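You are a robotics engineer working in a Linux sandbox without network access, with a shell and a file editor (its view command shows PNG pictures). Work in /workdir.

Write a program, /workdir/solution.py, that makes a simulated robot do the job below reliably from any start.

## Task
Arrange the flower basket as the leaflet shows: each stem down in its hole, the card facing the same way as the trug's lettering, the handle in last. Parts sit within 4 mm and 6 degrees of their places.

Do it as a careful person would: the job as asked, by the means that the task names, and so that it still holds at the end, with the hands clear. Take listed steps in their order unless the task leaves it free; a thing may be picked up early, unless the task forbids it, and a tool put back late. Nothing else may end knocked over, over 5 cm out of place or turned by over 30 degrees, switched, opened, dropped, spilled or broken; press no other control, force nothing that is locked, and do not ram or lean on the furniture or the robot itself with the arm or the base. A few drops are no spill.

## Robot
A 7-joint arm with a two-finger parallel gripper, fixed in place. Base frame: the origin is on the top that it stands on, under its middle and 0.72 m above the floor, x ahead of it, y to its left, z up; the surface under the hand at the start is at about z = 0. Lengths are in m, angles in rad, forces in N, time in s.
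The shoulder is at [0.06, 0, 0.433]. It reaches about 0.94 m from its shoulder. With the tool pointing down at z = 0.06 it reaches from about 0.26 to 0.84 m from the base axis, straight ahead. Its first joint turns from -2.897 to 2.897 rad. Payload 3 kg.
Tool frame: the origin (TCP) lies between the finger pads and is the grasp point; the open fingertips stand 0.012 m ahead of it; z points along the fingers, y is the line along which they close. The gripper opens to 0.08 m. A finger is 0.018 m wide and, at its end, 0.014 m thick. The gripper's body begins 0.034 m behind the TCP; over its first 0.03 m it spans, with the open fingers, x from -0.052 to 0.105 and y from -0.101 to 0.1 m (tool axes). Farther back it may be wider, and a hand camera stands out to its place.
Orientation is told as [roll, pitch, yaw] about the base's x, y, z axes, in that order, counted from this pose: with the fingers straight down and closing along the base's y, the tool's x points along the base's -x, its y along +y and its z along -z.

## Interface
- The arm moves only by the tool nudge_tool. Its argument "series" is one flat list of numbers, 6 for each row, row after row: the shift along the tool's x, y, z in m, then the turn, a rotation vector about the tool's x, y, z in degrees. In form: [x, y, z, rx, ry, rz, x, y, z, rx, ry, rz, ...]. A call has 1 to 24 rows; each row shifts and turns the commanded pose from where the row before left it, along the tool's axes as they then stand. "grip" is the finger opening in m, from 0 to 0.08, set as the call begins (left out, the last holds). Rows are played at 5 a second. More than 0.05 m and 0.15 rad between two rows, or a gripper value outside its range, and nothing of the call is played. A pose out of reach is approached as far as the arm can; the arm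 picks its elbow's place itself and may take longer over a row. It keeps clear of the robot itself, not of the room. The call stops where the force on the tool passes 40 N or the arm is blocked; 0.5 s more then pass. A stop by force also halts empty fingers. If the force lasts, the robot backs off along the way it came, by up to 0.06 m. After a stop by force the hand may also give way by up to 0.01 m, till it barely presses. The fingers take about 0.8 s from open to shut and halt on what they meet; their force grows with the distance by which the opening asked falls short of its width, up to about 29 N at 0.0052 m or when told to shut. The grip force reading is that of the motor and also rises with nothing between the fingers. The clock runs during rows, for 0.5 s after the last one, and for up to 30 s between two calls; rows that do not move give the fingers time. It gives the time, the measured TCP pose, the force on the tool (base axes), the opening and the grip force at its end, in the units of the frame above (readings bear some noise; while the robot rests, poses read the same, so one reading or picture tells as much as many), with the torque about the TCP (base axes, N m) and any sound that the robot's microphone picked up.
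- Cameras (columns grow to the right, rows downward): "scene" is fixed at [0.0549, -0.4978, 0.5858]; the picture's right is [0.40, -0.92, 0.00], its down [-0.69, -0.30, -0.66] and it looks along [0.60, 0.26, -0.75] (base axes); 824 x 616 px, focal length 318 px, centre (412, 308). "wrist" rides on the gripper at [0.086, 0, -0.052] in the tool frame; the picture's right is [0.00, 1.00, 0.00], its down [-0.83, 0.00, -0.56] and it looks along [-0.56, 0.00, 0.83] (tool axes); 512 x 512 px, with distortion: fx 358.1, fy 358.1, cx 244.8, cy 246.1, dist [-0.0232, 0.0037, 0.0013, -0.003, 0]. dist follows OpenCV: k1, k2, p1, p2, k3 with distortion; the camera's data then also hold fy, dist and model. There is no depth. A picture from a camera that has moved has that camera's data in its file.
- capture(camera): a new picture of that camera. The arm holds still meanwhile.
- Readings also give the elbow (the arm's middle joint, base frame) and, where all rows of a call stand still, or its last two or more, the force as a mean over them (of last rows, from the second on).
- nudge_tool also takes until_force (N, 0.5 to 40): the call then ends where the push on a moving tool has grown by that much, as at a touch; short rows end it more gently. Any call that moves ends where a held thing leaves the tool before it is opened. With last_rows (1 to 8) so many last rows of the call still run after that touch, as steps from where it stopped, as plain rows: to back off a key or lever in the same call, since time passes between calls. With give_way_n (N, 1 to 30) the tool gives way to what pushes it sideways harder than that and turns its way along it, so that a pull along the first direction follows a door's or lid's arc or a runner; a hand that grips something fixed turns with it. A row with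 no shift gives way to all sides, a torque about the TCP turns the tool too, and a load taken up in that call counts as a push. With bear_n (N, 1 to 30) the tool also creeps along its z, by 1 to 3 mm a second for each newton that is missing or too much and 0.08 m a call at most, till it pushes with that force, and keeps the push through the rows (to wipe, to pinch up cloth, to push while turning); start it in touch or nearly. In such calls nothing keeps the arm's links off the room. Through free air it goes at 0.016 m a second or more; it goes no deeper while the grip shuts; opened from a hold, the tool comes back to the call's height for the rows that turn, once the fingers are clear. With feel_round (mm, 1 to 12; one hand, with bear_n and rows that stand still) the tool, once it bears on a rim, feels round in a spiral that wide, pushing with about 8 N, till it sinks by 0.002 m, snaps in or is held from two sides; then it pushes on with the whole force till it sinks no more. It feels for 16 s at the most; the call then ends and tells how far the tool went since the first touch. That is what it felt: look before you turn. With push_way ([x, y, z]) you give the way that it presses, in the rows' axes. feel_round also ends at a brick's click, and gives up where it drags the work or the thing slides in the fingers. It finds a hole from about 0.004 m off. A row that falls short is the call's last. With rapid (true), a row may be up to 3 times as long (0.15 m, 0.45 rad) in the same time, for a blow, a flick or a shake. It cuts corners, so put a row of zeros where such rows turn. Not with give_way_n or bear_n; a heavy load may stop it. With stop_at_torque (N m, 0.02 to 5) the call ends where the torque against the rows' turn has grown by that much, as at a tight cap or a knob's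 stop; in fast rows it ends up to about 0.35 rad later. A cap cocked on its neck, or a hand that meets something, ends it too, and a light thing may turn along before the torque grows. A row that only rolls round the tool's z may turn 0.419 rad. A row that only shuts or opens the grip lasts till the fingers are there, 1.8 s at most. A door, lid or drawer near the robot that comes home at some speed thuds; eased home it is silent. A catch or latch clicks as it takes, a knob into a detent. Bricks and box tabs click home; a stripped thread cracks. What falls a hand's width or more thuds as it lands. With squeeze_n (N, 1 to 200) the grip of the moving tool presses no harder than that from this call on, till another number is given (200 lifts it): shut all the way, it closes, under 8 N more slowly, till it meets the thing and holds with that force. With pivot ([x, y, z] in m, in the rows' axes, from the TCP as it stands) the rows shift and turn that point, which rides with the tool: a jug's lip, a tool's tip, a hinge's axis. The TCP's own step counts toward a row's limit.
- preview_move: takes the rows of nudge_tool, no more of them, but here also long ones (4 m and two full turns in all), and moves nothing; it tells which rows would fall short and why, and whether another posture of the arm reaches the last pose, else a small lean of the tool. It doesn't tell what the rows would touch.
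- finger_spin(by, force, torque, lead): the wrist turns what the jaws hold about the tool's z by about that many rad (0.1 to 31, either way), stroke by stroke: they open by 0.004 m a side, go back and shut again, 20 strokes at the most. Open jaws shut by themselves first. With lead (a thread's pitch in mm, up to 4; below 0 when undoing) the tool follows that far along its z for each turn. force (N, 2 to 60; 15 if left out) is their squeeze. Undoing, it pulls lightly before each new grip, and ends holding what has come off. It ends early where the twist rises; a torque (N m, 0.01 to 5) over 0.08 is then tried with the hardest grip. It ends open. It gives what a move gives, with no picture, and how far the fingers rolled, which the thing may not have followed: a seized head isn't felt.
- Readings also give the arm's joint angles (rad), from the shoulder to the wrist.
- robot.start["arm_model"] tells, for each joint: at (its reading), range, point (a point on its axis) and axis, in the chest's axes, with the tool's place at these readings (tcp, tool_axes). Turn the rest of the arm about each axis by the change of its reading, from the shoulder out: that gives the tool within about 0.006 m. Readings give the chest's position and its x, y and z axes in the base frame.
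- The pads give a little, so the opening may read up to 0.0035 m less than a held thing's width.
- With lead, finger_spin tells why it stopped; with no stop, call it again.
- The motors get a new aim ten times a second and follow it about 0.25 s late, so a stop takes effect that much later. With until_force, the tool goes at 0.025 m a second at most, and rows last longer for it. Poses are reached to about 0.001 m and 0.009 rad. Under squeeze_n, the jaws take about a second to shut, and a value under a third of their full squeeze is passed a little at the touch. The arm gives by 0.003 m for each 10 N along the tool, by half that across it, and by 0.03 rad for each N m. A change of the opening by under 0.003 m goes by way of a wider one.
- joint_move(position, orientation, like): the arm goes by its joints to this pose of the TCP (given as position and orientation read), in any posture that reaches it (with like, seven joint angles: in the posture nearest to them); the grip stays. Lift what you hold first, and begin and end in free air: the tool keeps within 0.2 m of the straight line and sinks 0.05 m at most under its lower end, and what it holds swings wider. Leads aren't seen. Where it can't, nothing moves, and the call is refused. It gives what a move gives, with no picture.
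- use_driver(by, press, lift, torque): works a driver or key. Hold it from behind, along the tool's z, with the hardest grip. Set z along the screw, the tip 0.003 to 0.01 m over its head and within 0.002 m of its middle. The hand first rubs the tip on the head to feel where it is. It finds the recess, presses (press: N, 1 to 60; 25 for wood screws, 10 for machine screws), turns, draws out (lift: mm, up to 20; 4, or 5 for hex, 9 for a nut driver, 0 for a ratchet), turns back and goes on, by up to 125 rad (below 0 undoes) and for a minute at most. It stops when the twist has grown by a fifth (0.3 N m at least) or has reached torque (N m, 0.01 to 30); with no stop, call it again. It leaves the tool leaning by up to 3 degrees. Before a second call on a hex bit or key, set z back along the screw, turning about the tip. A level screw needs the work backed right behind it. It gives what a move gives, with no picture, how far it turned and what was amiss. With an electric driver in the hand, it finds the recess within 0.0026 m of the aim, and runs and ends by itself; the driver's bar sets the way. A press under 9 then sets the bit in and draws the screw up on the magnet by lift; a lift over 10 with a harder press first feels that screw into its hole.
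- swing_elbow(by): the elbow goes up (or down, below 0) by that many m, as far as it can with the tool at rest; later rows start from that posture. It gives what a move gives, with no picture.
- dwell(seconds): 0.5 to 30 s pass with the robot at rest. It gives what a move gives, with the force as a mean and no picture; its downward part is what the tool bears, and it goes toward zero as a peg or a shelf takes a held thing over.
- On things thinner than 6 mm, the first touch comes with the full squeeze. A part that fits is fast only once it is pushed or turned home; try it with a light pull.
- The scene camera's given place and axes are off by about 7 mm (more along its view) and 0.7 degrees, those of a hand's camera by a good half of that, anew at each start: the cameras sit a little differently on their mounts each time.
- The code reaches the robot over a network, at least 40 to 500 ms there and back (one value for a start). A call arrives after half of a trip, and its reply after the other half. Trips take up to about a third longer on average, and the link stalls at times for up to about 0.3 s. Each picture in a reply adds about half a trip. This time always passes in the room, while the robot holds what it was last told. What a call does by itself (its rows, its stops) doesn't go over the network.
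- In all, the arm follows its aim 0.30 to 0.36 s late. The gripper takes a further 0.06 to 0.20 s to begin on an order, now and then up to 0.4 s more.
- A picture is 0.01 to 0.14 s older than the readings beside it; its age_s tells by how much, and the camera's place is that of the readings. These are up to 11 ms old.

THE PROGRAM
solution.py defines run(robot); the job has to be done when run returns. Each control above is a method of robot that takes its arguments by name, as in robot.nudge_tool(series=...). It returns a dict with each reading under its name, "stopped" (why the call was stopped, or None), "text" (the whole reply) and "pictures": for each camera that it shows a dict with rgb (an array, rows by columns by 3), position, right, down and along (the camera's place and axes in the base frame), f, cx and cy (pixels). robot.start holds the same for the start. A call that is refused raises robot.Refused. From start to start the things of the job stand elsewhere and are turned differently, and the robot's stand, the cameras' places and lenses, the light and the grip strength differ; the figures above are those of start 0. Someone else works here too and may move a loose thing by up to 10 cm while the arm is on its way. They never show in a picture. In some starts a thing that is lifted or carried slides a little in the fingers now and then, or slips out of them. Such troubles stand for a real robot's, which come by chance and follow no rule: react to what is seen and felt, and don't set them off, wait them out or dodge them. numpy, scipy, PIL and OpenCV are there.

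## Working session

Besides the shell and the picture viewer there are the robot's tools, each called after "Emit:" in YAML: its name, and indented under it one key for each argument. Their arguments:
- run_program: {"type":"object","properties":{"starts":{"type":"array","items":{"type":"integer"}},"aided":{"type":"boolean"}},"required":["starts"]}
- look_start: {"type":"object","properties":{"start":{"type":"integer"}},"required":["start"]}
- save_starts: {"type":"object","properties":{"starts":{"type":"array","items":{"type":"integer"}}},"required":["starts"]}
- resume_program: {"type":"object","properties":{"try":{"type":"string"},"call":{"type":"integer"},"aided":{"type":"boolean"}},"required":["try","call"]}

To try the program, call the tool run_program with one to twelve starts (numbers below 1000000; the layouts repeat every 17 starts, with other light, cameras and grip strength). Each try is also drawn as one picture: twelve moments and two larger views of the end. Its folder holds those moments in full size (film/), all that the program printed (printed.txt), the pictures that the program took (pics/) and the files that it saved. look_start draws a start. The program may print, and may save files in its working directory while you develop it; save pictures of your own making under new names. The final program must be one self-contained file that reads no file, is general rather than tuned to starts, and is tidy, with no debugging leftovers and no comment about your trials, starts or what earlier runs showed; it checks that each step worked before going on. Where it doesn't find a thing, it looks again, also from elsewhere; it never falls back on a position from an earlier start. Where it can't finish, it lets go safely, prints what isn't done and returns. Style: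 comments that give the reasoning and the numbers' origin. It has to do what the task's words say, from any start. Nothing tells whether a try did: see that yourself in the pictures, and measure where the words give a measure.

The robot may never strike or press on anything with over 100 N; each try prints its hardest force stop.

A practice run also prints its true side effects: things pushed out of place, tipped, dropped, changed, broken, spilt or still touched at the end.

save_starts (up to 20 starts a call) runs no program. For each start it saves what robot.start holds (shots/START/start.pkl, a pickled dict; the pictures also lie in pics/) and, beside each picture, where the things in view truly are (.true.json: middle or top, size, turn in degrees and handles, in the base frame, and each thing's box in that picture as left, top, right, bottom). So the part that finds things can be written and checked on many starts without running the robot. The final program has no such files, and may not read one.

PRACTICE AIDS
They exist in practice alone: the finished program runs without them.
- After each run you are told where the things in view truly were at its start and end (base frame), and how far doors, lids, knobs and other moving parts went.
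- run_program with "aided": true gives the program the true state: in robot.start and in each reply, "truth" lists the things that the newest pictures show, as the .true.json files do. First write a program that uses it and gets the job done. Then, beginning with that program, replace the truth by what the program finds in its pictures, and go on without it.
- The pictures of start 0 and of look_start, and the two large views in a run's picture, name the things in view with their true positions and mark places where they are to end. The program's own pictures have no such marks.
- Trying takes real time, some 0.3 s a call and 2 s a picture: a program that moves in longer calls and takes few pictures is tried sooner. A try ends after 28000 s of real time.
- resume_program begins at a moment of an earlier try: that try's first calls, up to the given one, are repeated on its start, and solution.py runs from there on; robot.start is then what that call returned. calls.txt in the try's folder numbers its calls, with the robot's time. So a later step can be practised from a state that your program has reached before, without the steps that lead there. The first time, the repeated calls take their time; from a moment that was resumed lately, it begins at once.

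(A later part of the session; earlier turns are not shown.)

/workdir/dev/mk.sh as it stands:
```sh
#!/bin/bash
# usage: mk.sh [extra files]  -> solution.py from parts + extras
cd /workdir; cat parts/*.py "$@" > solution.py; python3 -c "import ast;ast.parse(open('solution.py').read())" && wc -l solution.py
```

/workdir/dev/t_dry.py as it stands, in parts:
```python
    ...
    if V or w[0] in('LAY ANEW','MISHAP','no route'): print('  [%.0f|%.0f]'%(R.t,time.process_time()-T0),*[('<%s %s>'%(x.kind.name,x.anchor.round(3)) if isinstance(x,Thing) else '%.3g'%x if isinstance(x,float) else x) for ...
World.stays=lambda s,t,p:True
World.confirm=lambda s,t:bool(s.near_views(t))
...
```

```bash
cd /workdir; cat parts/82_basket.py parts/80_world.py
```

```text
# ---------------------------------------------------------------------------------------------
# The basket: the leaflet's steps, and whether they are done.
# ---------------------------------------------------------------------------------------------

# A part's place in the trug's frame; how deep it sits there; how far off the middle it still
# goes in, and how far off it still lands on the chamfer; and the push (N) that tells a landing.
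Slot = namedtuple("Slot", "name kind place depth play chamfer push")
STEMS = (CARD, *FLOWERS)


def hole(kind, column, row):
    name = f"{kind.name} in hole {column + 3} of the {'back' if row > 0 else 'front'} row"
    place = (column * HOLE_PITCH, row * HOLE_ROW, TRUG_FLOOR + BRICK_TOP - HOLE_DEPTH)
    # A soft head gives way in the fingers, so that its stem slides in from farther off.
    return Slot(name, kind, place, HOLE_DEPTH, 0.0012 if kind is CARD else 0.0025, 0.0042, 5)


# The leaflet: the brick; red, pink, card, pink, red in front; lavender, daisy, sunflower, daisy,
# lavender behind; the handle. Within a row, what is lower or more hemmed in goes first.
STEPS = (Slot("brick in the trug", BRICK, (0, 0, TRUG_FLOOR), 0.038, 0.0016, 0.0028, 5),
         hole(CARD, 0, -1), hole(PINK_ROSE, -1, -1), hole(PINK_ROSE, 1, -1),
         hole(RED_ROSE, -2, -1), hole(RED_ROSE, 2, -1),
         hole(DAISY, -1, 1), hole(DAISY, 1, 1), hole(SUNFLOWER, 0, 1),
         hole(LAVENDER, -2, 1), hole(LAVENDER, 2, 1),
         Slot("handle in the trug", HANDLE, (0, 0, HANDLE_SEAT), 0.028, 0.0012, 0.004, 6))
# Where the card and the handle can be stood up to be taken anew.
IN_BLOCK = {kind: Slot(f"{kind.name} in its block", kind, place, HOLE_DEPTH, 0.0012, 0.004, 5)
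            for kind, place in HOMES.items()}
STANDS = {CARD: [STEPS[1]._replace(name="card in its hole, facing any way"), IN_BLOCK[CARD]], HANDLE: [IN_BLOCK[HANDLE]]}


class Basket:
    def __init__(self, world):
        self.world = world

    def goal(self, slot):
        """A part's frame when it is home. The brick has some play, so its holes go by itself."""
        if slot in IN_BLOCK.values():
            return self.world.home(slot.kind)
        trug = self.world.one(TRUG).frame
        brick = self.filling(STEPS[0]) if slot.kind in STEMS else None
        if not brick:
            return trug @ pose(slot.place)
        frame = brick.frame if brick.frame[:3, 0] @ trug[:3, 0] > 0 else brick.frame @ HALF_TURN
        return pose(carry(frame, slot.place - TRUG_FLOOR * UP), trug[:3, :3])

    def goals(self, slot):
        """Frames at which the fingers may let go of a part, and their costs. A stem that is 10 mm
        into its hole drops home by itself, which leaves the hand more room; the card could turn."""
        goal = self.goal(slot)
        frames = goal @ pose(rotation=yaws(15)) if slot in STANDS[CARD] else twins(slot.kind, goal)
        shorts = {0: 0, 0.007: 0.15, 0.014: 0.4} if slot.kind in FLOWERS or slot in STANDS[CARD] else {0: 0}
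        return (np.concatenate([shifted(frames, short * UP) for short in shorts]),
                np.repeat(list(shorts.values()), len(frames)))

    def filling(self, slot):
        """The thing that is home in a slot, or None. The task allows 4 mm and 6 degrees. A flower
        is judged by its head: in its hole it leans by 4 degrees at most, or 10 mm."""
        goal = self.goal(slot)
        for thing in self.world.all_of(slot.kind):
            if slot.kind in FLOWERS:
                home = thing.upright and norm((thing.anchor - Thing(slot.kind, goal).anchor) * (0.5, 0.5, 1)) < 0.006
            else:
                length, angle = gap_between(thing.frame, twins(slot.kind, goal))
                home = length[0] < 0.004 and angle.min() < np.radians(5.5)
            if home:
                return thing
        return None

    def undone(self):
        return [slot for slot in STEPS if not self.filling(slot)]

    def loose(self, *kinds):
        home = [self.filling(slot) for slot in STEPS]
        return [thing for thing in self.world.all_of(*kinds) if thing not in home]

    def to_come(self, before=None):
        """The shapes of the parts that are still to be set in, up to a slot."""
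        return [Thing(slot.kind, self.goal(slot)).shape()
                for slot in itertools.takewhile(lambda slot: slot is not before, self.undone())]

    def stays(self, pictures):
        """Whether the trug and its brick are where they were; small changes are taken up."""
        world = self.world
        return all(world.stays(thing, pictures) for thing in (world.one(TRUG), self.filling(STEPS[0])) if thing)

    def inspect(self, *things):
        """Looks at parts that have been set in, and measures those that have a way to face."""
        world, place = self.world, self.world.one(TRUG).anchor
        all_views = [world.near_views(thing, 1 if thing.kind in FLOWERS else 2) for thing in things]
        if not self.stays(showing(world.eyes.pictures, place)[:4]):
            raise Mishap("the trug is no longer where it was", place)
        for thing, views in zip(things, all_views):
            if not world.stays(thing, views):
                world.things.remove(thing)
                raise Mishap(f"the {thing.kind.name} is not in its place", thing.anchor)
            if thing.kind is CARD and len(things) == 1:  # later the flowers hide its print
                tell_front(thing, views, world.screens(thing))


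# ---------------------------------------------------------------------------------------------
# The world: finding the things, and keeping track of them.
# ---------------------------------------------------------------------------------------------

FLOWERS = (SUNFLOWER, DAISY, DAISY, RED_ROSE, RED_ROSE, PINK_ROSE, PINK_ROSE, LAVENDER, LAVENDER)
PARTS = (BRICK, HANDLE, CARD, *FLOWERS)
CARRIERS = (TRUG, RACK, BOARD, BRICK)
HOMES = {HANDLE: (0, 0.07, BOARD_TOP), CARD: (0, 0.023, BOARD_TOP)}  # on the handle board
ARM_REACH = 1.0    # nothing farther from the base than this can be picked up
NEAR = 0.38        # a picture from within this shows a thing to about 1 mm


def note(*words):
    pass


def off_stand(places):
    return (norm(places) < ARM_REACH + 0.1) & (Obstacles([STAND]).point_gap(places) > 0)


class World:
    """What is known of the room and of the things in it, and the looking that finds it out."""

    def __init__(self, arm, eyes):
        self.arm, self.eyes = arm, eyes
        self.things, self.walls = [], Shape()
        self.held = None    # the thing in the hand, which is not among the others
        self.unseen = 0.27  # how high things not yet found may be: at first, the leaflet

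    def all_of(self, *kinds):
        return [thing for thing in self.things if thing.kind in kinds]

    def one(self, kind):
        if not self.all_of(kind):
            raise Trouble(f"the {kind.name} was not found")
        return self.all_of(kind)[0]

    def home(self, kind):
        """The frame of the handle or the card in its blocks."""
        return self.one(BOARD).frame @ pose(HOMES[kind])

    def sockets(self, kind):
        """The places at which a kind of thing stands when it is down in a block, the trug or the brick."""
        places = [self.home(kind)[:3, 3]] if kind in HOMES else []
        if kind is HANDLE:
            return places + [carry(self.one(TRUG).frame, HANDLE_SEAT * UP)]
        return places + [place for brick in self.all_of(BRICK) * (kind is not BRICK)
                         for place in carry(brick.frame, HOLES - HOLE_DEPTH * UP)]

    def obstacles(self, *without):
        return Obstacles([slab(0), self.walls] + self.screens(*without).shapes)

    def vacant(self, *without):
        """A test for places that are over the table and in no known thing."""
        things, walls = self.screens(*without), Obstacles([self.walls])
        anchors = np.array([thing.anchor for thing in self.things if thing not in without])
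        # The room's walls are drawn inward to be safe, so a thing may seem to be a little in one.
        return lambda places: (norm(places) < ARM_REACH) & (things.point_gap(places + 0.005 * UP) > 0.003) \
            & (walls.point_gap(places * (1, 1, 0)) > -0.03) & (norm(places[:, None] - anchors).min(1) > 0.016)

    # -- Looking -------------------------------------------------------------------------------

    def screens(self, *without):
        """What may stand between the camera and a thing."""
        return Obstacles([STAND] + [thing.shape() for thing in self.things if thing not in without])

    def look(self, target, directions, costs, distances):
        return self.eyes.look(target, directions, costs, distances, self.obstacles(), self.unseen)

    def sweep(self, cells, views, distance):
        """Looks till the cells of GROUND have each been seen from so many directions."""
        spots = GROUND[::3, ::3][cells[::3, ::3]] + 0.015 * UP
        spots = spots[(norm(spots) < ARM_REACH) & (Obstacles([STAND]).point_gap(spots) > 0.02)]
        nearness = np.exp(-0.5 * (norm(spots[:, None] - spots) / (0.22 * distance)) ** 2)
        hopeless, directions = np.zeros(len(spots), bool), cone(0, 0.25, 0.5, 0.7)

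        def lacking():
            count, first = np.zeros(len(spots)), np.zeros((len(spots), 3))
            for picture in self.eyes.pictures:
                way = picture.eye - spots
                new = picture.shows(picture.pixels(spots)) & (norm(way) < 1.45 * distance) \
                    & (unit(way)[:, 2] > 0.6) & ((unit(way) * first).sum(1) < 0.95)
                first[new & (count == 0)] = unit(way)[new & (count == 0)]
                count += new
            return np.maximum(views - count, 0) * ~hopeless, first

        lack, first = lacking()
        while (nearness @ lack).max(initial=0) > 5:
            best = (nearness @ lack * (lack > 0)).argmax()
            costs = 0.8 * (1 - directions[:, 2]) + 2 * (directions @ first[best] > 0.9)
            costs += 3 * self.screens().hides(spots[best] + directions, spots[best][None])[:, 0]
            self.look(spots[best], directions, costs, distance * np.array([1, 1.15, 1.3]))
            before, (lack, first) = lack, lacking()
            note("sweep", spots[best], before.sum(), lack.sum())
            if nearness[best] @ lack > 0.7 * nearness[best] @ before:
                hopeless |= nearness[best] > 0.4
                lack[hopeless] = 0

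    def near_views(self, thing, count=2):
        """Pictures of a thing from near and from different sides; it takes those that are lacking."""
        middle, screens, points = thing.middle, self.screens(thing), thing.points
        probes = carry(thing.frame, np.concatenate([inner for _, inner, _ in thing.kind.marks])[::2])

        def awkward(directions):
            own = directions @ thing.frame[:3, :3]
            return own ** 2 @ thing.kind.end_on + 0.5 * (thing.kind is CARD) * own[:, 1] + 0.8 * (1 - directions[:, 2]) \
                + 4 * screens.hides(middle + 0.3 * directions, probes).mean(1)

        def repeated(directions, pictures):
            """A stem's slant shows only in views from different sides of it."""
            axis = thing.frame[:3, 2] * (thing.kind in FLOWERS)
            off_axis = np.eye(3) - 0.7 * np.outer(axis, axis)
            return sum((ramp(unit(directions @ off_axis) @ unit(off_axis @ (each.eye - middle)), 0.85, 0.12)
                        for each in pictures), 0)

        directions, views = cone(0, 0.3, 0.55, 0.8, 1.0), []
        costs = awkward(directions)
        for picture in showing(self.eyes.pictures, middle, NEAR):
            direction = unit(picture.eye - middle)
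            if awkward(direction[None]) < costs.min() + 0.5 and repeated(direction, views) < 0.5 \
                    and picture.shows(picture.pixels(points)).mean() > 0.9:
                views.append(picture)
        for _ in range(count - len(views)):
            picture = self.look(middle, directions, costs + 3 * repeated(directions, views), (0.26, 0.31, 0.37))
            views += [picture] if picture else []
        return views

    # -- Finding -------------------------------------------------------------------------------

    def fit(self, thing, pictures, doubts, reaches, pivot=None):
        """Fits a thing's outline, by default about its anchor, knowing what boxes may hide it."""
        boxes = Obstacles(Shape(other.shape().boxes) for other in self.things if other is not thing)
        pivot = pose(thing.kind.anchor[1]) if pivot is None else pivot
        return fit_outlines([Fit(thing, pictures, doubts, pivot, boxes)], reaches)[0]

    def stances(self, kind, frame):
        """How a thing that is roughly at a frame may stand or lie: each a frame and its doubts."""
        (x, y, z), yaw = carry(frame, kind.anchor[1]), yaw_of(frame)
        if kind in FLOWERS and abs(frame[2, 2]) < 0.45:
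            head, floors = carry(frame, np.mean(kind.drum[:2]) * UP), (0, BOARD_TOP)
            frames = [lying(kind, head, np.arctan2(frame[1, 2], frame[0, 2]), floor, tip_floor)
                      for floor in floors for tip_floor in floors + (None,) * (kind in ROSES)]
            return [(each, (0.0004, 0.01, 0.01, 0.15, 0.005, 0.01)) for each in frames
                    if abs(carry(each, kind.anchor[1])[2] - z) < 0.006 and abs(each - frame)[2, 3] < 0.009]
        if frame[2, 2] < 0.7:
            return []
        places = [place for place in self.sockets(kind) if norm(place + kind.anchor[1] - (x, y, z)) < 0.02]
        if places or kind in HOMES:
            return [(pose(place, spin(yaw * UP)), IN_SOCKET) for place in places]
        if kind in FLOWERS:
            return [(flat_pose(x, y, yaw, BOARD_TOP), (0.005, 0.005, 0.0002, 0.03, 0.03, 0.01))]
        return [(flat_pose(x, y, yaw, z), FLAT) for z in (0, BOARD_TOP, TRUG_FLOOR)]

    def settle(self, thing, views):
        """Sets a thing's frame to what fits some near pictures best: the frame that it has, or
        one that a search close by comes up with. Tells whether that fits well."""
        kind, before, vacant = thing.kind, thing.frame, self.vacant(thing)
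        found = search(kind, views, lambda places: vacant(places) & (norm(places - thing.anchor) < 0.05))
        frames = [before] + [each.frame for _, each in found[:2]]
        frames = [frame if frame[:3, 0] @ before[:3, 0] > 0 else frame @ HALF_TURN for frame in frames]
        trials = []

        def attempt(frame, doubts, pivot, bonus):
            thing.frame = frame
            match = self.fit(thing, views, doubts, REACHES[2:] if kind.anchor[2] else REACHES, pivot)
            fit = score(kind, thing.frame, views)
            trials.append(((match.found - 0.3) * match.in_view + 0.2 * fit + bonus, match.found, fit, doubts, thing.frame))

        for frame in frames:
            attempt(frame, LOOSE, None, 0)
        # Two pictures fix a height or a tilt less well than a hole or the table does, so a
        # stance wins a tie; and what is upright at a socket can only be standing in it.
        for frame in before, max(trials, key=lambda trial: trial[0])[-1]:
            for stance, doubts in self.stances(kind, frame):
                attempt(stance, doubts, np.eye(4), 0.3 if doubts is IN_SOCKET else 0.08)
        _, found, fit, doubts, thing.frame = max(trials, key=lambda trial: trial[0])
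        note("settle", thing, len(views), fit, found, np.round([t[0] for t in trials], 2))
        # Real things show over half of their outline; look-alikes in the prints under a third.
        if doubts is IN_SOCKET:
            return found > 0.35 and self.present(thing, views)
        return found > 0.45 and fit > 0.25 and not (kind is CARD and thing.frame[2, 2] > 0.9)

    def confirm(self, thing):
        """Looks at a thing from near, and sets its frame; tells whether it is there."""
        for _ in range(2):
            views, before = self.near_views(thing), Thing(thing.kind, thing.frame)
            good = len(views) > 1 and self.settle(thing, views)
            # The views were chosen for the first guess; if that was far off, choose again.
            if not good or norm(before.anchor - thing.anchor) < 0.03 and before.frame[:3, 2] @ thing.frame[:3, 2] > 0.8:
                break
        return good and (thing.kind is not CARD or self.read(thing))

    def read(self, thing):
        """Settles which side of a thing its writing is on, looking at it squarely if need be."""
        directions, screens = cone(0, 0.3, 0.55, 0.8, 1.0, 1.15), self.screens(thing)
        for side in (1, -1):
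            if tell_front(thing, self.eyes.pictures, screens):
                return True
            hidden = screens.hides(thing.anchor + directions, thing.anchor[None])[:, 0]
            self.look(thing.anchor, directions, 4 * (side * directions @ thing.frame[:3, 1] + hidden), (0.24, 0.3))
        return tell_front(thing, self.eyes.pictures, screens)

    def missing(self):
        """The kinds of the basket's parts whose places are not known, one for each part."""
        known = Counter(thing.kind for thing in self.things + [self.held] if thing)
        return list((Counter(PARTS) - known).elements())

    def find(self, kind):
        """Searches the pictures so far for the missing things of a kind."""
        guesses = [(1, Thing(kind, self.home(kind)))] if kind in HOMES else []
        guesses += search(kind, self.eyes.pictures, self.vacant())
        # What slips out over a hole may drop into it, and then only its top part shows.
        frames = pose(np.reshape(self.sockets(kind), (-1, 1, 3)), yaws(15, 180)).reshape(-1, 4, 4)
        frames = frames[self.vacant()(carry(frames, kind.anchor[1]))]
        if len(frames):
            fits = score(replace(kind, marks=kind.marks[:1]), frames, self.eyes.pictures)
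            guesses.append((fits.max() + 0.1, Thing(kind, frames[fits.argmax()])))
        guesses.sort(key=lambda guess: -guess[0])
        note("guesses", kind.name, *[fit for fit, _ in guesses])
        for fit, guess in guesses[:5]:
            if kind in self.missing() and fit > 0.3 and self.vacant()(guess.anchor[None])[0] \
                    and self.confirm(guess) and self.vacant()(guess.anchor[None])[0]:
                self.things.append(guess)

    def around(self, points, margin):
        """The cells of GROUND within a margin of some points, and inside the room."""
        ground = GROUND + 0.015 * UP
        near = np.min([norm(ground[..., :2] - point[:2]) for point in points], 0) < margin
        return near & (Obstacles([self.walls]).point_gap(ground) > -0.02)

    # -- The first survey ----------------------------------------------------------------------

    def survey(self):
        self._find_room()
        self._calibrate()
        self._find_parts()

    def _find_room(self):
        """From high up and from over the things only, finds the big things and the walls."""
        hand = carry(self.arm.tool, lattice((-0.06, 0.11), (-0.104, 0.104), 0))
        inside = np.concatenate([hand, 0.25 * heading(np.arange(12) * np.pi / 6)])
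        ground = np.zeros(GROUND.shape[:2], bool)
        # The arm hides part of the table from the scene camera, so that looks again each round.
        for turn, margin in enumerate((3, 12, 24, 40)):
            scene = self.eyes.overview()
            ground |= coloured_ground(scene)
            self.walls = fence(np.concatenate([GROUND[ground], inside]))
            self.sweep(cv2.dilate(ground.astype(np.uint8), disc(margin)) > 0, 1, 0.48)
            if turn and self._place_big_things():
                corners = np.concatenate([thing.points for thing in self.things])
                self.walls = room(self.one(LEAFLET).frame, corners, self.eyes.pictures + [scene])
                return
        raise Trouble("the trug, the boards and the leaflet were not all found")

    def _big_things(self, find, count, level):
        """The best few things that a search finds. If too few of them score over a level, it first
        looks at those of the likeliest ones that no picture shows whole."""
        pictures, found, directions = self.eyes.pictures, find(), cone(0, 0.25, 0.5, 0.7)
        if sum(fit > level for fit, _ in found) < count:
            for fit, thing in found[:count + 1]:
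                marks = carry(thing.frame, np.concatenate([points for _, *both in thing.kind.marks for points in both]))
                if fit > 0.2 and max(each.shows(each.pixels(marks)).mean() for each in pictures) < 0.95:
                    self.look(thing.anchor, directions, 0.8 * (1 - directions[:, 2]), (0.48, 0.55, 0.62))
            found = find()
        things = [thing for fit, thing in found[:count] if fit > level]
        for thing in things:
            self.fit(thing, showing(pictures, thing.points)[:6], FLAT, (0.015, 0.008, 0.004))
        note("big", *things, *[fit for fit, _ in found])
        return things

    def _place_big_things(self):
        """Tells whether the trug, both boards and the leaflet are all found. Seen whole, each
        scores over 0.75; a blue tray next door scores up to 0.65 as a trug."""
        pictures, self.things = self.eyes.pictures, []
        self.things += self._big_things(lambda: search(TRUG, pictures, off_stand), 1, 0.72)
        boards = self._big_things(lambda: search(RACK, pictures, off_stand), 2, 0.6)
        self.things += [board for board in boards if tell_board(board, pictures) > 0.15]
        if not all(self.all_of(kind) for kind in (TRUG, RACK, BOARD)):
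            return False
        others = np.array([thing.middle for thing in self.things] + [np.zeros(3)])
        self.things += self._big_things(lambda: search_leaflet(pictures, others), 1, 0.5)
        return bool(self.all_of(LEAFLET))

    def _calibrate(self):
        """The trug's sharp edges, seen from all round, show how the camera sits on the hand."""
        trug = self.one(TRUG)
        # Till they are seen, the handle and the card are taken to stand in their blocks, where
        # they are most in the way. Of the rest, a lavender in the rack is highest.
        self.things += [Thing(kind, self.home(kind)) for kind in HOMES]
        self.unseen, directions = 0.16, cone(0, 0.25, 0.5, 0.75, 0.95)
        hidden = self.screens(trug).hides(trug.anchor + directions, trug.points).mean(1)
        for wish in unit([(0, -1, 1), (0, 0, 1), (0, 1, 1), (1, 0, 1.5), (-1, 0, 1.5)]):
            costs = 6 * (1 - directions @ trug.frame[:3, :3] @ wish) + 3 * hidden
            self.look(trug.anchor, directions, costs, (0.28, 0.34))
        match, = fit_outlines([Fit(trug, showing(self.eyes.pictures, trug.anchor), FLAT)], REACHES, self.eyes.wrist)
        note("calibrated", trug, match.found, self.eyes.wrist.error[:3, 3], turn_of(self.eyes.wrist.error[:3, :3]))
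        if match.found < 0.4 or not self.read(trug):
            raise Trouble("the trug and its lettering could not be made out")

    def _find_parts(self):
        """From afar a board may be 2 cm off, so each is found again once it has been seen from near."""
        rack, board = self.one(RACK), self.one(BOARD)
        for each in rack, board:
            self.follow(each)
        for thing in self.all_of(*HOMES):
            self.near_views(thing)
        self.follow(board)
        for thing in self.all_of(*HOMES):
            if not self.confirm(thing):
                self.things.remove(thing)
        middles = np.vstack([points for thing in self.all_of(TRUG, RACK) for points in (thing.points, thing.middle)])
        self.sweep(self.around(middles, 0.13), 2, 0.36)
        self.follow(rack)
        self._find_missing(middles, (0.13, 0.25, 0.45))

    def _find_missing(self, points, margins):
        """Searches ever farther round some points till all the basket's parts are known."""
        for margin in margins:
            if not self.missing():
                break
            self.sweep(self.around(points, margin), 2, 0.36)
            for kind in dict.fromkeys(self.missing()):
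                self.find(kind)
        self.unseen = 0.08

    # -- Keeping track -------------------------------------------------------------------------

    def riders(self, base):
        """The things that stand or lie on another."""
        half, back = base.kind.shape.boxes[0][1], inverse(base.frame)
        places = [(thing, carry(back, thing.frame[:3, 3])) for thing in self.things]
        return [thing for thing, at in places if at[2] > 0.005 and (np.abs(at[:2]) < half[:2]).all()]

    def move(self, thing, frame):
        change = frame @ inverse(thing.frame)
        for each in [thing] + (self.riders(thing) if thing.kind in CARRIERS else []):
            each.frame = change @ each.frame

    def in_trug(self, thing):
        x, y, z = carry(inverse(self.one(TRUG).frame), thing.frame[:3, 3])
        return thing.upright and abs(x) < 0.1 and abs(y) < 0.03 and 0.005 < z < 0.06

    def present(self, thing, pictures):
        """Whether a thing's colour is at its place, as far as some pictures show that."""
        points, screens = carry(thing.frame, thing.kind.marks[0][1]), self.screens(thing)
        fits = []
        for picture in pictures:
            pixels = picture.pixels(points)
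            pixels = pixels[picture.shows(pixels) & ~screens.hides(picture.eye[None], points)[0]]
            fits += list(sum(picture.sample(picture.mask(colour), pixels) for colour in thing.kind.anchor[0]))
        note("present", thing, len(fits), len(points), np.mean(fits or [0]))
        # A daisy's petals, the most open of all, cover about half of their ring.
        return len(fits) < len(points) / 2 or np.mean(fits) > 0.2

    def stays(self, thing, pictures):
        """Whether some pictures show a thing at its place, or too little to say otherwise. Its
        frame takes up a small change."""
        if thing.kind in FLOWERS and self.in_trug(thing):
            return self.present(thing, pictures)  # its green stem does not show against the brick
        if thing.kind in CARRIERS:
            doubts, pivot = (0.001, 0.001, 1e-5, 1e-5, 1e-5, 0.015), np.eye(4)
        elif thing.upright:  # in a hole it can only lean and turn
            doubts, pivot = (0.0005, 0.0005, 0.0005, 0.02, 0.02, 0.05), np.eye(4)
        else:
            doubts = (0.002, 0.002, 0.0005, 0.01, 0.01, 0.04)
            pivot = inverse(thing.frame) @ pose(thing.anchor)
        seen = Thing(thing.kind, thing.frame)
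        match, = fit_outlines([Fit(seen, pictures, doubts, pivot, self.screens(thing))], REACHES[2:])
        # The handle's bar sways by 12 mm in the play of its holes.
        near = norm(seen.points - thing.points).max() < (0.016 if thing.kind is HANDLE else 0.008)
        note("stays", thing, seen, len(pictures), *match, near)
        if match.found > 0.4 and near:
            self.move(thing, seen.frame)
        # Among flowers the card's outline is hard to follow, and it has little room to move.
        if thing.kind is CARD and self.in_trug(thing) and any(map(self.in_trug, self.all_of(*FLOWERS))):
            return match.found > 0.17 or match.in_view < 0.15 or self.present(thing, pictures)
        # Where a thing has gone, up to 12 % of its outline finds an edge by chance; of the card's a third.
        return match.found > (0.35 if thing.kind is CARD else 0.17) and near or match.in_view < 0.15

    def follow(self, thing):
        """Finds a trug or a board anew near its place, and takes along what is on it."""
        found = search(thing.kind, self.eyes.pictures, lambda at: (norm(at - thing.anchor) < 0.16) & off_stand(at))
        guesses = [Thing(thing.kind, thing.frame)] + [guess for _, guess in found[:2]]
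        views = showing(self.eyes.pictures, thing.anchor)[:6]
        fits = [fit_outlines([Fit(guess, views, FLAT)], REACHES)[0].found for guess in guesses]
        frame = guesses[np.argmax(fits)].frame
        note("follow", thing, *guesses, *fits)
        self.move(thing, frame if frame[:3, 0] @ thing.frame[:3, 0] > 0 else frame @ HALF_TURN)

    def review(self, place):
        """Looks afresh round a place where something was amiss, and finds what has moved or fallen."""
        self.eyes.pictures.clear()
        self.unseen = 0.22  # the handle's height
        self.sweep(self.around(place[None], 0.16), 2, 0.38)
        for thing in sorted(self.things, key=lambda each: CARRIERS.index(each.kind) if each.kind in CARRIERS else 9):
            views = showing(self.eyes.pictures, thing.anchor, 0.55)[:4]
            if thing.kind is not LEAFLET and norm((thing.middle - place)[:2]) < 0.25 and len(views) > 1 \
                    and not self.stays(thing, views) \
                    and not (self.in_trug(thing) and self.stays(thing, self.near_views(thing))):
                if thing.kind in PARTS:
                    self.things.remove(thing)
                else:
                    self.follow(thing)
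        self.unseen = 0.22 if HANDLE in self.missing() else 0.16
        self._find_missing(place[None], (0.16, 0.3, 0.5))
```

```bash
cd /workdir; sed -i 's/^World.stays=lambda s,t,p:True/World.stays=lambda s,t,p:True\ntell_front=lambda *a:True/' dev/t_dry.py; tail -2 tmp/dry_a.txt | cut -c1-200; dev/mk.sh dev/x_log.py dev/x_run.py; export OMP_NUM_THREADS=1; (timeout 1500 python3 -W ignore dev/t_dry.py 0 4 5 6 8 9 10 11 12 16 82 > tmp/dry_c.txt 2>&1 &)
```

```text
  [526|59] LAY ANEW <daisy [0.136 0.506 0.02 ]> rim/w13/z102/o29R 2.05
END 3 undone 0 t 800 cpu 99 calls 362 pics 75
3055 solution.py
```

Emit:
run_program:
  starts: [86,88,92,93,97,98,99,100,101]
  aided: true

```text
start 86: the program ran to its end; ended at 1847 s after 1146 calls; force stops 0; side effects: none; picture: runs/030_start86/film.png
truly, at the start (base frame, m): blue wooden trug middle [0.363, 0.003, 0.025], turned -51.0 degrees; green foam brick middle [0.619, -0.2, 0.037], turned 107.0 degrees; red chenille rose middle [0.196, 0.021, 0.015], turned -34.0 degrees; red chenille rose middle [0.317, 0.316, 0.01], turned 13.0 degrees; pink chenille rose middle [0.301, -0.043, 0.015], turned 89.0 degrees; pink chenille rose middle [0.206, 0.442, 0.015], turned -111.0 degrees; white chenille daisy middle [0.39, 0.206, 0.012], turned -170.0 degrees; white chenille daisy middle [0.203, 0.114, 0.016], turned -50.0 degrees; chenille lavender sprig middle [0.196, 0.346, 0.081], turned -45.0 degrees; chenille lavender sprig middle [0.266, 0.273, 0.081], turned -45.0 degrees; chenille sunflower middle [0.124, 0.398, 0.019], turned -156.0 degrees; greeting card pick middle [0.688, -0.155, 0.045], turned -74.0 degrees; cane handle middle [0.733, -0.142, 0.109], turned -74.0 degrees; basket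 leaflet middle [0.5, 0.302, 0.133], turned -45.0 degrees
truly, at the end (base frame, m): blue wooden trug middle [0.363, 0.003, 0.025], turned -51.0 degrees; green foam brick middle [0.363, 0.002, 0.041], turned 129.0 degrees; red chenille rose middle [0.301, 0.054, 0.078], turned -15.0 degrees; red chenille rose middle [0.401, -0.07, 0.078], turned -16.0 degrees; pink chenille rose middle [0.327, 0.022, 0.078], turned -119.0 degrees; pink chenille rose middle [0.375, -0.039, 0.078], turned 180.0 degrees; white chenille daisy middle [0.35, 0.045, 0.096], turned -90.0 degrees; white chenille daisy middle [0.402, -0.02, 0.096], turned 121.0 degrees; chenille lavender sprig middle [0.323, 0.072, 0.114], turned -93.0 degrees; chenille lavender sprig middle [0.428, -0.05, 0.114], turned -76.0 degrees; chenille sunflower middle [0.374, 0.01, 0.113], turned -74.0 degrees; greeting card pick middle [0.35, -0.01, 0.079], turned -51.0 degrees; cane handle middle [0.363, 0.003, 0.123], turned 129.0 degrees
Trying again: the daisy slipped out.
Trying again: the fingers did not get the pink rose.
Trying again: the fingers did not get the pink rose.
Trying again: the fingers did not get the sunflower.
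undone 0 cpu 225 calls 1146

start 88: the program ran to its end; ended at 1188 s after 784 calls; force stops 0; side effects: none; picture: runs/030_start88/film.png
truly, at the start (base frame, m): blue wooden trug middle [0.225, 0.383, 0.025], turned 1.0 degrees; green foam brick middle [0.281, -0.062, 0.037], turned 115.0 degrees; red chenille rose middle [0.254, 0.49, 0.015], turned 53.0 degrees; red chenille rose middle [0.14, 0.818, 0.015], turned 175.0 degrees; pink chenille rose middle [0.394, 0.478, 0.015], turned 128.0 degrees; pink chenille rose middle [0.194, 0.712, 0.023], turned 66.0 degrees; white chenille daisy middle [0.168, 0.474, 0.012], turned -136.0 degrees; white chenille daisy middle [0.175, 0.292, 0.017], turned 15.0 degrees; chenille lavender sprig middle [0.388, 0.707, 0.081], turned -91.0 degrees; chenille lavender sprig middle [0.384, 0.606, 0.081], turned -91.0 degrees; chenille sunflower middle [0.205, 0.574, 0.019], turned -24.0 degrees; greeting card pick middle [0.329, 0.019, 0.045], turned -71.0 degrees; cane handle middle [0.373, 0.034, 0.109], turned -71.0 degrees; basket leaflet middle [0.556, 0.41, 0.133], turned -87.0 degrees
truly, at the end (base frame, m): blue wooden trug middle [0.225, 0.383, 0.025], turned 1.0 degrees; green foam brick middle [0.226, 0.384, 0.041], turned 1.0 degrees; red chenille rose middle [0.305, 0.37, 0.078], turned -45.0 degrees; red chenille rose middle [0.147, 0.368, 0.078], turned -17.0 degrees; pink chenille rose middle [0.185, 0.368, 0.078], turned 91.0 degrees; pink chenille rose middle [0.265, 0.368, 0.078], turned 163.0 degrees; white chenille daisy middle [0.267, 0.402, 0.096], turned -46.0 degrees; white chenille daisy middle [0.185, 0.402, 0.096], turned 14.0 degrees; chenille lavender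 sprig middle [0.303, 0.402, 0.114], turned -102.0 degrees; chenille lavender sprig middle [0.144, 0.401, 0.114], turned -137.0 degrees; chenille sunflower middle [0.223, 0.398, 0.113], turned -16.0 degrees; greeting card pick middle [0.226, 0.366, 0.079], turned 2.0 degrees; cane handle middle [0.266, 0.019, 0.013], turned -54.0 degrees; handle board middle [0.307, 0.011, 0.018], turned -71.0 degrees
Trying again: the pink rose slipped out.
Trying again: the handle slipped out.
Trying again: the handle is out of the hand's reach.
Trying again: the handle is out of the hand's reach.
Trying again: the handle is out of the hand's reach.
Trying again: the handle is out of the hand's reach.
Trying again: the handle is out of the hand's reach.
Trying again: the handle is out of the hand's reach.
Trying again: the handle is out of the hand's reach.
Trying again: the handle is out of the hand's reach.
EXC Trouble('a step failed too often')
undone 1 cpu 152 calls 784

start 92: the program ran to its end; ended at 1354 s after 777 calls; force stops 0; side effects: none; picture: runs/030_start92/film.png
truly, at the start (base frame, m): blue wooden trug middle [0.392, 0.15, 0.025], turned 78.0 degrees; green foam brick middle [0.271, -0.216, 0.037], turned 65.0 degrees; red chenille rose middle [0.248, 0.536, 0.023], turned -1.0 degrees; red chenille rose middle [0.163, 0.524, 0.015], turned 40.0 degrees; pink chenille rose middle [0.212, 0.339, 0.015], turned 49.0 degrees; pink chenille rose middle [0.183, 0.134, 0.015], turned -42.0 degrees; white chenille daisy middle [0.195, 0.414, 0.011], turned -51.0 degrees; white chenille daisy middle [0.264, 0.193, 0.012], turned -30.0 degrees; chenille lavender sprig middle [0.408, 0.535, 0.081], turned -86.0 degrees; chenille lavender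 sprig middle [0.413, 0.434, 0.081], turned -86.0 degrees; chenille sunflower middle [0.293, 0.442, 0.036], turned -54.0 degrees; greeting card pick middle [0.352, -0.18, 0.045], turned -104.0 degrees; cane handle middle [0.398, -0.191, 0.109], turned -104.0 degrees; flower board middle [0.336, 0.48, 0.017], turned -86.0 degrees
truly, at the end (base frame, m): blue wooden trug middle [0.392, 0.15, 0.025], turned 78.0 degrees; green foam brick middle [0.393, 0.15, 0.041], turned -102.0 degrees; red chenille rose middle [0.425, 0.226, 0.078], turned -30.0 degrees; red chenille rose middle [0.391, 0.067, 0.078], turned 132.0 degrees; pink chenille rose middle [0.399, 0.107, 0.078], turned -149.0 degrees; pink chenille rose middle [0.417, 0.184, 0.078], turned 15.0 degrees; white chenille daisy middle [0.37, 0.112, 0.096], turned -60.0 degrees; white chenille daisy middle [0.388, 0.192, 0.096], turned -45.0 degrees; chenille lavender sprig middle [0.391, 0.23, 0.114], turned 178.0 degrees; chenille lavender sprig middle [0.364, 0.076, 0.114], turned -89.0 degrees; chenille sunflower middle [0.376, 0.15, 0.113], turned -76.0 degrees; greeting card pick middle [0.41, 0.145, 0.079], turned 77.0 degrees; cane handle middle [0.392, 0.15, 0.123], turned -102.0 degrees; basket leaflet middle [0.568, 0.26, 0.133], turned -90.0 degrees; handle board middle [0.33, -0.174, 0.018], turned -104.0 degrees
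undone 0 cpu 139 calls 777

start 93: the program ran to its end; ended at 1377 s after 754 calls; force stops 0; side effects: none; picture: runs/030_start93/film.png
truly, at the start (base frame, m): blue wooden trug middle [0.355, 0.256, 0.025], turned -83.0 degrees; green foam brick middle [0.349, -0.098, 0.037], turned 92.0 degrees; red chenille rose middle [0.148, 0.636, 0.015], turned -1.0 degrees; red chenille rose middle [0.36, 0.73, 0.015], turned 119.0 degrees; pink chenille rose middle [0.214, 0.717, 0.015], turned -128.0 degrees; pink chenille rose middle [0.201, 0.388, 0.015], turned 102.0 degrees; white chenille daisy middle [0.35, 0.583, 0.06], turned 6.0 degrees; white chenille daisy middle [0.225, 0.314, 0.012], turned 160.0 degrees; chenille lavender sprig middle [0.384, 0.607, 0.08], turned -90.0 degrees; chenille lavender sprig middle [0.381, 0.505, 0.081], turned -90.0 degrees; chenille sunflower middle [0.417, 0.436, 0.03], turned -90.0 degrees; greeting card pick middle [0.425, -0.085, 0.045], turned -102.0 degrees; cane handle middle [0.471, -0.095, 0.109], turned -102.0 degrees; basket leaflet middle [0.573, 0.35, 0.133], turned -91.0 degrees; handle board middle [0.402, -0.08, 0.018], turned -102.0 degrees
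truly, at the end (base frame, m): blue wooden trug middle [0.355, 0.255, 0.025], turned -83.0 degrees; green foam brick middle [0.356, 0.257, 0.041], turned 97.0 degrees; red chenille rose middle [0.331, 0.333, 0.078], turned 34.0 degrees; red chenille rose middle [0.35, 0.177, 0.078], turned -104.0 degrees; pink chenille rose middle [0.345, 0.216, 0.078], turned -150.0 degrees; pink chenille rose middle [0.336, 0.296, 0.078], turned -105.0 degrees; white chenille daisy middle [0.368, 0.296, 0.096], turned -123.0 degrees; white chenille daisy middle [0.375, 0.221, 0.096], turned -44.0 degrees; chenille lavender sprig middle [0.362, 0.341, 0.114], turned 163.0 degrees; chenille lavender sprig middle [0.38, 0.182, 0.114], turned 166.0 degrees; chenille sunflower middle [0.375, 0.259, 0.113], turned -15.0 degrees; greeting card pick middle [0.338, 0.255, 0.079], turned -84.0 degrees; cane handle middle [0.352, 0.255, 0.123], turned 97.0 degrees; flower board middle [0.309, 0.555, 0.017], turned -90.0 degrees; basket leaflet middle [0.573, 0.35, 0.133], turned -91.0 degrees
undone 0 cpu 132 calls 754

start 97: the program ran to its end; ended at 1250 s after 790 calls; force stops 0; side effects: none; picture: runs/030_start97/film.png
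truly, at the start (base frame, m): blue wooden trug middle [0.329, 0.039, 0.025], turned -90.0 degrees; green foam brick middle [0.439, -0.305, 0.029], turned 82.0 degrees; red chenille rose middle [0.367, 0.524, 0.023], turned 40.0 degrees; red chenille rose middle [0.425, 0.247, 0.015], turned 36.0 degrees; pink chenille rose middle [0.243, 0.525, 0.023], turned -1.0 degrees; pink chenille rose middle [0.212, 0.029, 0.015], turned 126.0 degrees; white chenille daisy middle [0.142, 0.481, 0.012], turned -63.0 degrees; white chenille daisy middle [0.184, 0.229, 0.016], turned -26.0 degrees; chenille lavender sprig middle [0.373, 0.416, 0.081], turned -91.0 degrees; chenille lavender sprig middle [0.37, 0.314, 0.081], turned -91.0 degrees; chenille sunflower middle [0.256, 0.45, 0.036], turned -56.0 degrees; greeting card pick middle [0.254, -0.272, 0.045], turned -79.0 degrees; cane handle middle [0.3, -0.263, 0.109], turned -79.0 degrees; flower board middle [0.297, 0.365, 0.017], turned -91.0 degrees
truly, at the end (base frame, m): blue wooden trug middle [0.329, 0.039, 0.025], turned -90.0 degrees; green foam brick middle [0.328, 0.039, 0.041], turned 90.0 degrees; red chenille rose middle [0.311, -0.04, 0.078], turned -30.0 degrees; red chenille rose middle [0.313, 0.118, 0.078], turned -75.0 degrees; pink chenille rose middle [0.312, 0.0, 0.078], turned -150.0 degrees; pink chenille rose middle [0.313, 0.078, 0.078], turned -30.0 degrees; white chenille daisy middle [0.343, 0.081, 0.096], turned -79.0 degrees; white chenille daisy middle [0.343, -0.003, 0.096], turned -45.0 degrees; chenille lavender sprig middle [0.342, -0.04, 0.115], turned -166.0 degrees; chenille lavender sprig middle [0.343, 0.121, 0.114], turned -104.0 degrees; chenille sunflower middle [0.344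, 0.036, 0.113], turned -90.0 degrees; greeting card pick middle [0.31, 0.038, 0.079], turned -90.0 degrees; cane handle middle [0.329, 0.038, 0.123], turned -90.0 degrees; basket leaflet middle [0.554, 0.167, 0.133], turned -91.0 degrees; flower board middle [0.297, 0.366, 0.017], turned -91.0 degrees
Trying again: the brick is no longer where it was.
undone 0 cpu 131 calls 790

start 98: the program ran to its end; ended at 1310 s after 737 calls; force stops 0; side effects: none; picture: runs/030_start98/film.png
truly, at the start (base frame, m): blue wooden trug middle [0.321, 0.183, 0.025], turned -25.0 degrees; green foam brick middle [0.339, -0.156, 0.037], turned -115.0 degrees; red chenille rose middle [0.44, 0.458, 0.015], turned 14.0 degrees; red chenille rose middle [0.19, 0.606, 0.015], turned 118.0 degrees; pink chenille rose middle [0.387, 0.555, 0.023], turned -28.0 degrees; pink chenille rose middle [0.438, 0.352, 0.015], turned -154.0 degrees; white chenille daisy middle [0.276, 0.672, 0.011], turned 106.0 degrees; white chenille daisy middle [0.196, 0.54, 0.016], turned -15.0 degrees; chenille lavender sprig middle [0.383, 0.506, 0.081], turned -90.0 degrees; chenille lavender sprig middle [0.382, 0.405, 0.081], turned -90.0 degrees; chenille sunflower middle [0.153, 0.349, 0.019], turned -118.0 degrees; greeting card pick middle [0.41, -0.189, 0.045], turned -115.0 degrees; cane handle middle [0.452, -0.208, 0.109], turned -115.0 degrees; basket leaflet middle [0.569, 0.271, 0.133], turned -90.0 degrees
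truly, at the end (base frame, m): blue wooden trug middle [0.321, 0.183, 0.025], turned -25.0 degrees; green foam brick middle [0.321, 0.184, 0.041], turned -25.0 degrees; red chenille rose middle [0.386, 0.137, 0.078], turned 107.0 degrees; red chenille rose middle [0.24, 0.203, 0.078], turned 45.0 degrees; pink chenille rose middle [0.351, 0.153, 0.078], turned -91.0 degrees; pink chenille rose middle [0.277, 0.186, 0.078], turned -120.0 degrees; white chenille daisy middle [0.29, 0.217, 0.096], turned 105.0 degrees; white chenille daisy middle [0.366, 0.181, 0.096], turned 174.0 degrees; chenille lavender sprig middle [0.402, 0.166, 0.115], turned 178.0 degrees; chenille lavender sprig middle [0.254, 0.235, 0.114], turned -121.0 degrees; chenille sunflower middle [0.328, 0.202, 0.113], turned -69.0 degrees; greeting card pick middle [0.314, 0.168, 0.079], turned -25.0 degrees; cane handle middle [0.32, 0.179, 0.123], turned 155.0 degrees; basket leaflet middle [0.578, 0.273, 0.133], turned -92.0 degrees; handle board middle [0.388, -0.179, 0.018], turned -115.0 degrees
Trying again: the red rose is not where it was put.
undone 0 cpu 151 calls 737

start 99: the program ran to its end; ended at 1263 s after 782 calls; force stops 0; side effects: none; picture: runs/030_start99/film.png
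truly, at the start (base frame, m): blue wooden trug middle [0.362, -0.019, 0.025], turned 138.0 degrees; green foam brick middle [0.21, -0.259, 0.037], turned -139.0 degrees; red chenille rose middle [0.592, 0.044, 0.023], turned -107.0 degrees; red chenille rose middle [0.691, 0.358, 0.015], turned 173.0 degrees; pink chenille rose middle [0.764, 0.268, 0.01], turned 15.0 degrees; pink chenille rose middle [0.537, -0.018, 0.015], turned -28.0 degrees; white chenille daisy middle [0.432, 0.098, 0.012], turned -148.0 degrees; white chenille daisy middle [0.766, 0.143, 0.016], turned -2.0 degrees; chenille lavender sprig middle [0.697, 0.149, 0.081], turned -136.0 degrees; chenille lavender sprig middle [0.623, 0.08, 0.081], turned -136.0 degrees; chenille sunflower middle [0.614, 0.161, 0.079], turned -136.0 degrees; greeting card pick middle [0.261, -0.317, 0.045], turned -139.0 degrees; cane handle middle [0.292, -0.353, 0.109], turned -139.0 degrees; basket leaflet middle [0.645, -0.151, 0.133], turned -136.0 degrees; handle board middle [0.246, -0.3, 0.018], turned -139.0 degrees
truly, at the end (base frame, m): blue wooden trug middle [0.362, -0.019, 0.025], turned 138.0 degrees; green foam brick middle [0.363, -0.018, 0.041], turned -42.0 degrees; red chenille rose middle [0.315, 0.046, 0.078], turned 1.0 degrees; red chenille rose middle [0.431, -0.06, 0.078], turned -121.0 degrees; pink chenille rose middle [0.403, -0.035, 0.078], turned 55.0 degrees; pink chenille rose middle [0.343, 0.02, 0.078], turned 0.0 degrees; white chenille daisy middle [0.382, -0.059, 0.096], turned -101.0 degrees; white chenille daisy middle [0.32, -0.003, 0.096], turned -135.0 degrees; chenille lavender sprig middle [0.295, 0.023, 0.114], turned -48.0 degrees; chenille lavender sprig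 middle [0.412, -0.081, 0.114], turned -150.0 degrees; chenille sunflower middle [0.349, -0.029, 0.113], turned 156.0 degrees; greeting card pick middle [0.373, -0.005, 0.079], turned 154.0 degrees; cane handle middle [0.362, -0.019, 0.123], turned 138.0 degrees; handle board middle [0.246, -0.3, 0.018], turned -139.0 degrees; basket leaflet middle [0.645, -0.151, 0.133], turned -136.0 degrees
Trying again: the fingers did not get the brick.
Trying again: the trug is no longer where it was.
undone 0 cpu 205 calls 782

start 100: the program ran to its end; ended at 1350 s after 859 calls; force stops 0; side effects: none; picture: runs/030_start100/film.png
truly, at the start (base frame, m): blue wooden trug middle [0.308, 0.36, 0.025], turned -90.0 degrees; green foam brick middle [0.27, 0.028, 0.037], turned 105.0 degrees; red chenille rose middle [0.171, 0.515, 0.015], turned 95.0 degrees; red chenille rose middle [0.218, 0.721, 0.028], turned 9.0 degrees; pink chenille rose middle [0.38, 0.424, 0.015], turned -19.0 degrees; pink chenille rose middle [0.47, 0.703, 0.01], turned -11.0 degrees; white chenille daisy middle [0.158, 0.622, 0.011], turned 29.0 degrees; white chenille daisy middle [0.235, 0.219, 0.012], turned 179.0 degrees; chenille lavender sprig middle [0.383, 0.706, 0.081], turned -90.0 degrees; chenille lavender sprig middle [0.381, 0.605, 0.081], turned -90.0 degrees; chenille sunflower middle [0.268, 0.75, 0.019], turned -172.0 degrees; greeting card pick middle [0.385, 0.043, 0.045], turned -82.0 degrees; cane handle middle [0.432, 0.049, 0.109], turned -82.0 degrees; flower board middle [0.308, 0.655, 0.017], turned -90.0 degrees
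truly, at the end (base frame, m): blue wooden trug middle [0.308, 0.36, 0.025], turned -90.0 degrees; green foam brick middle [0.308, 0.359, 0.041], turned -90.0 degrees; red chenille rose middle [0.292, 0.28, 0.078], turned 166.0 degrees; red chenille rose middle [0.293, 0.438, 0.078], turned -119.0 degrees; pink chenille rose middle [0.292, 0.318, 0.078], turned 0.0 degrees; pink chenille rose middle [0.291, 0.4, 0.078], turned -151.0 degrees; white chenille daisy middle [0.326, 0.398, 0.096], turned 90.0 degrees; white chenille daisy middle [0.326, 0.32, 0.096], turned -44.0 degrees; chenille lavender sprig middle [0.323, 0.435, 0.114], turned -179.0 degrees; chenille lavender sprig middle [0.322, 0.277, 0.114], turned 31.0 degrees; chenille sunflower middle [0.325, 0.362, 0.113], turned 0.0 degrees; greeting card pick middle [0.291, 0.357, 0.079], turned -89.0 degrees; cane handle middle [0.304, 0.36, 0.123], turned 90.0 degrees; flower board middle [0.308, 0.655, 0.017], turned -90.0 degrees; basket leaflet middle [0.548, 0.435, 0.133], turned -92.0 degrees
Trying again: the pink rose slipped out.
Trying again: the pink rose slipped out.
Trying again: the daisy is no longer where it was.
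undone 0 cpu 152 calls 859

start 101: the program ran to its end; ended at 914 s after 499 calls; force stops 0; side effects: none; picture: runs/030_start101/film.png
truly, at the start (base frame, m): blue wooden trug middle [0.316, 0.357, 0.025], turned -89.0 degrees; green foam brick middle [0.307, 0.049, 0.037], turned 68.0 degrees; red chenille rose middle [0.471, 0.74, 0.015], turned -42.0 degrees; red chenille rose middle [0.158, 0.795, 0.015], turned 42.0 degrees; pink chenille rose middle [0.219, 0.506, 0.023], turned 177.0 degrees; pink chenille rose middle [0.246, 0.249, 0.015], turned 131.0 degrees; white chenille daisy middle [0.28, 0.561, 0.02], turned -6.0 degrees; white chenille daisy middle [0.418, 0.454, 0.012], turned 0.0 degrees; chenille lavender sprig middle [0.383, 0.706, 0.081], turned -90.0 degrees; chenille lavender sprig middle [0.381, 0.605, 0.081], turned -90.0 degrees; chenille sunflower middle [0.1, 0.561, 0.015], turned 168.0 degrees; greeting card pick middle [0.372, 0.006, 0.045], turned -105.0 degrees; cane handle middle [0.417, -0.006, 0.109], turned -105.0 degrees
truly, at the end (base frame, m): blue wooden trug middle [0.316, 0.357, 0.025], turned -89.0 degrees; green foam brick middle [0.316, 0.358, 0.041], turned -88.0 degrees; red chenille rose middle [0.471, 0.74, 0.015], turned -42.0 degrees; red chenille rose middle [0.298, 0.437, 0.078], turned -150.0 degrees; pink chenille rose middle [0.3, 0.398, 0.078], turned -45.0 degrees; pink chenille rose middle [0.302, 0.318, 0.078], turned -75.0 degrees; white chenille daisy middle [0.28, 0.561, 0.02], turned -6.0 degrees; white chenille daisy middle [0.418, 0.454, 0.012], turned 0.0 degrees; chenille lavender sprig middle [0.383, 0.706, 0.081], turned -90.0 degrees; chenille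 lavender sprig middle [0.381, 0.605, 0.081], turned -90.0 degrees; chenille sunflower middle [0.1, 0.561, 0.015], turned 168.0 degrees; greeting card pick middle [0.298, 0.358, 0.079], turned -89.0 degrees; cane handle middle [0.417, -0.005, 0.109], turned -105.0 degrees; flower board middle [0.308, 0.655, 0.017], turned -90.0 degrees; basket leaflet middle [0.559, 0.474, 0.133], turned -90.0 degrees; blue tray middle [0.378, 1.06, 0.018], turned -90.0 degrees
Trying again: the pink rose is no longer where it was.
Trying again: the red rose slipped out.
Trying again: the red rose is out of the hand's reach.
Trying again: the red rose is out of the hand's reach.
Trying again: the red rose is out of the hand's reach.
Trying again: the red rose is out of the hand's reach.
Trying again: the red rose is out of the hand's reach.
Trying again: the red rose is out of the hand's reach.
Trying again: the red rose is out of the hand's reach.
Trying again: the red rose is out of the hand's reach.
Trying again: the red rose is out of the hand's reach.
Trying again: the red rose is out of the hand's reach.
EXC Trouble('a step failed too often')
undone 7 cpu 226 calls 499
```

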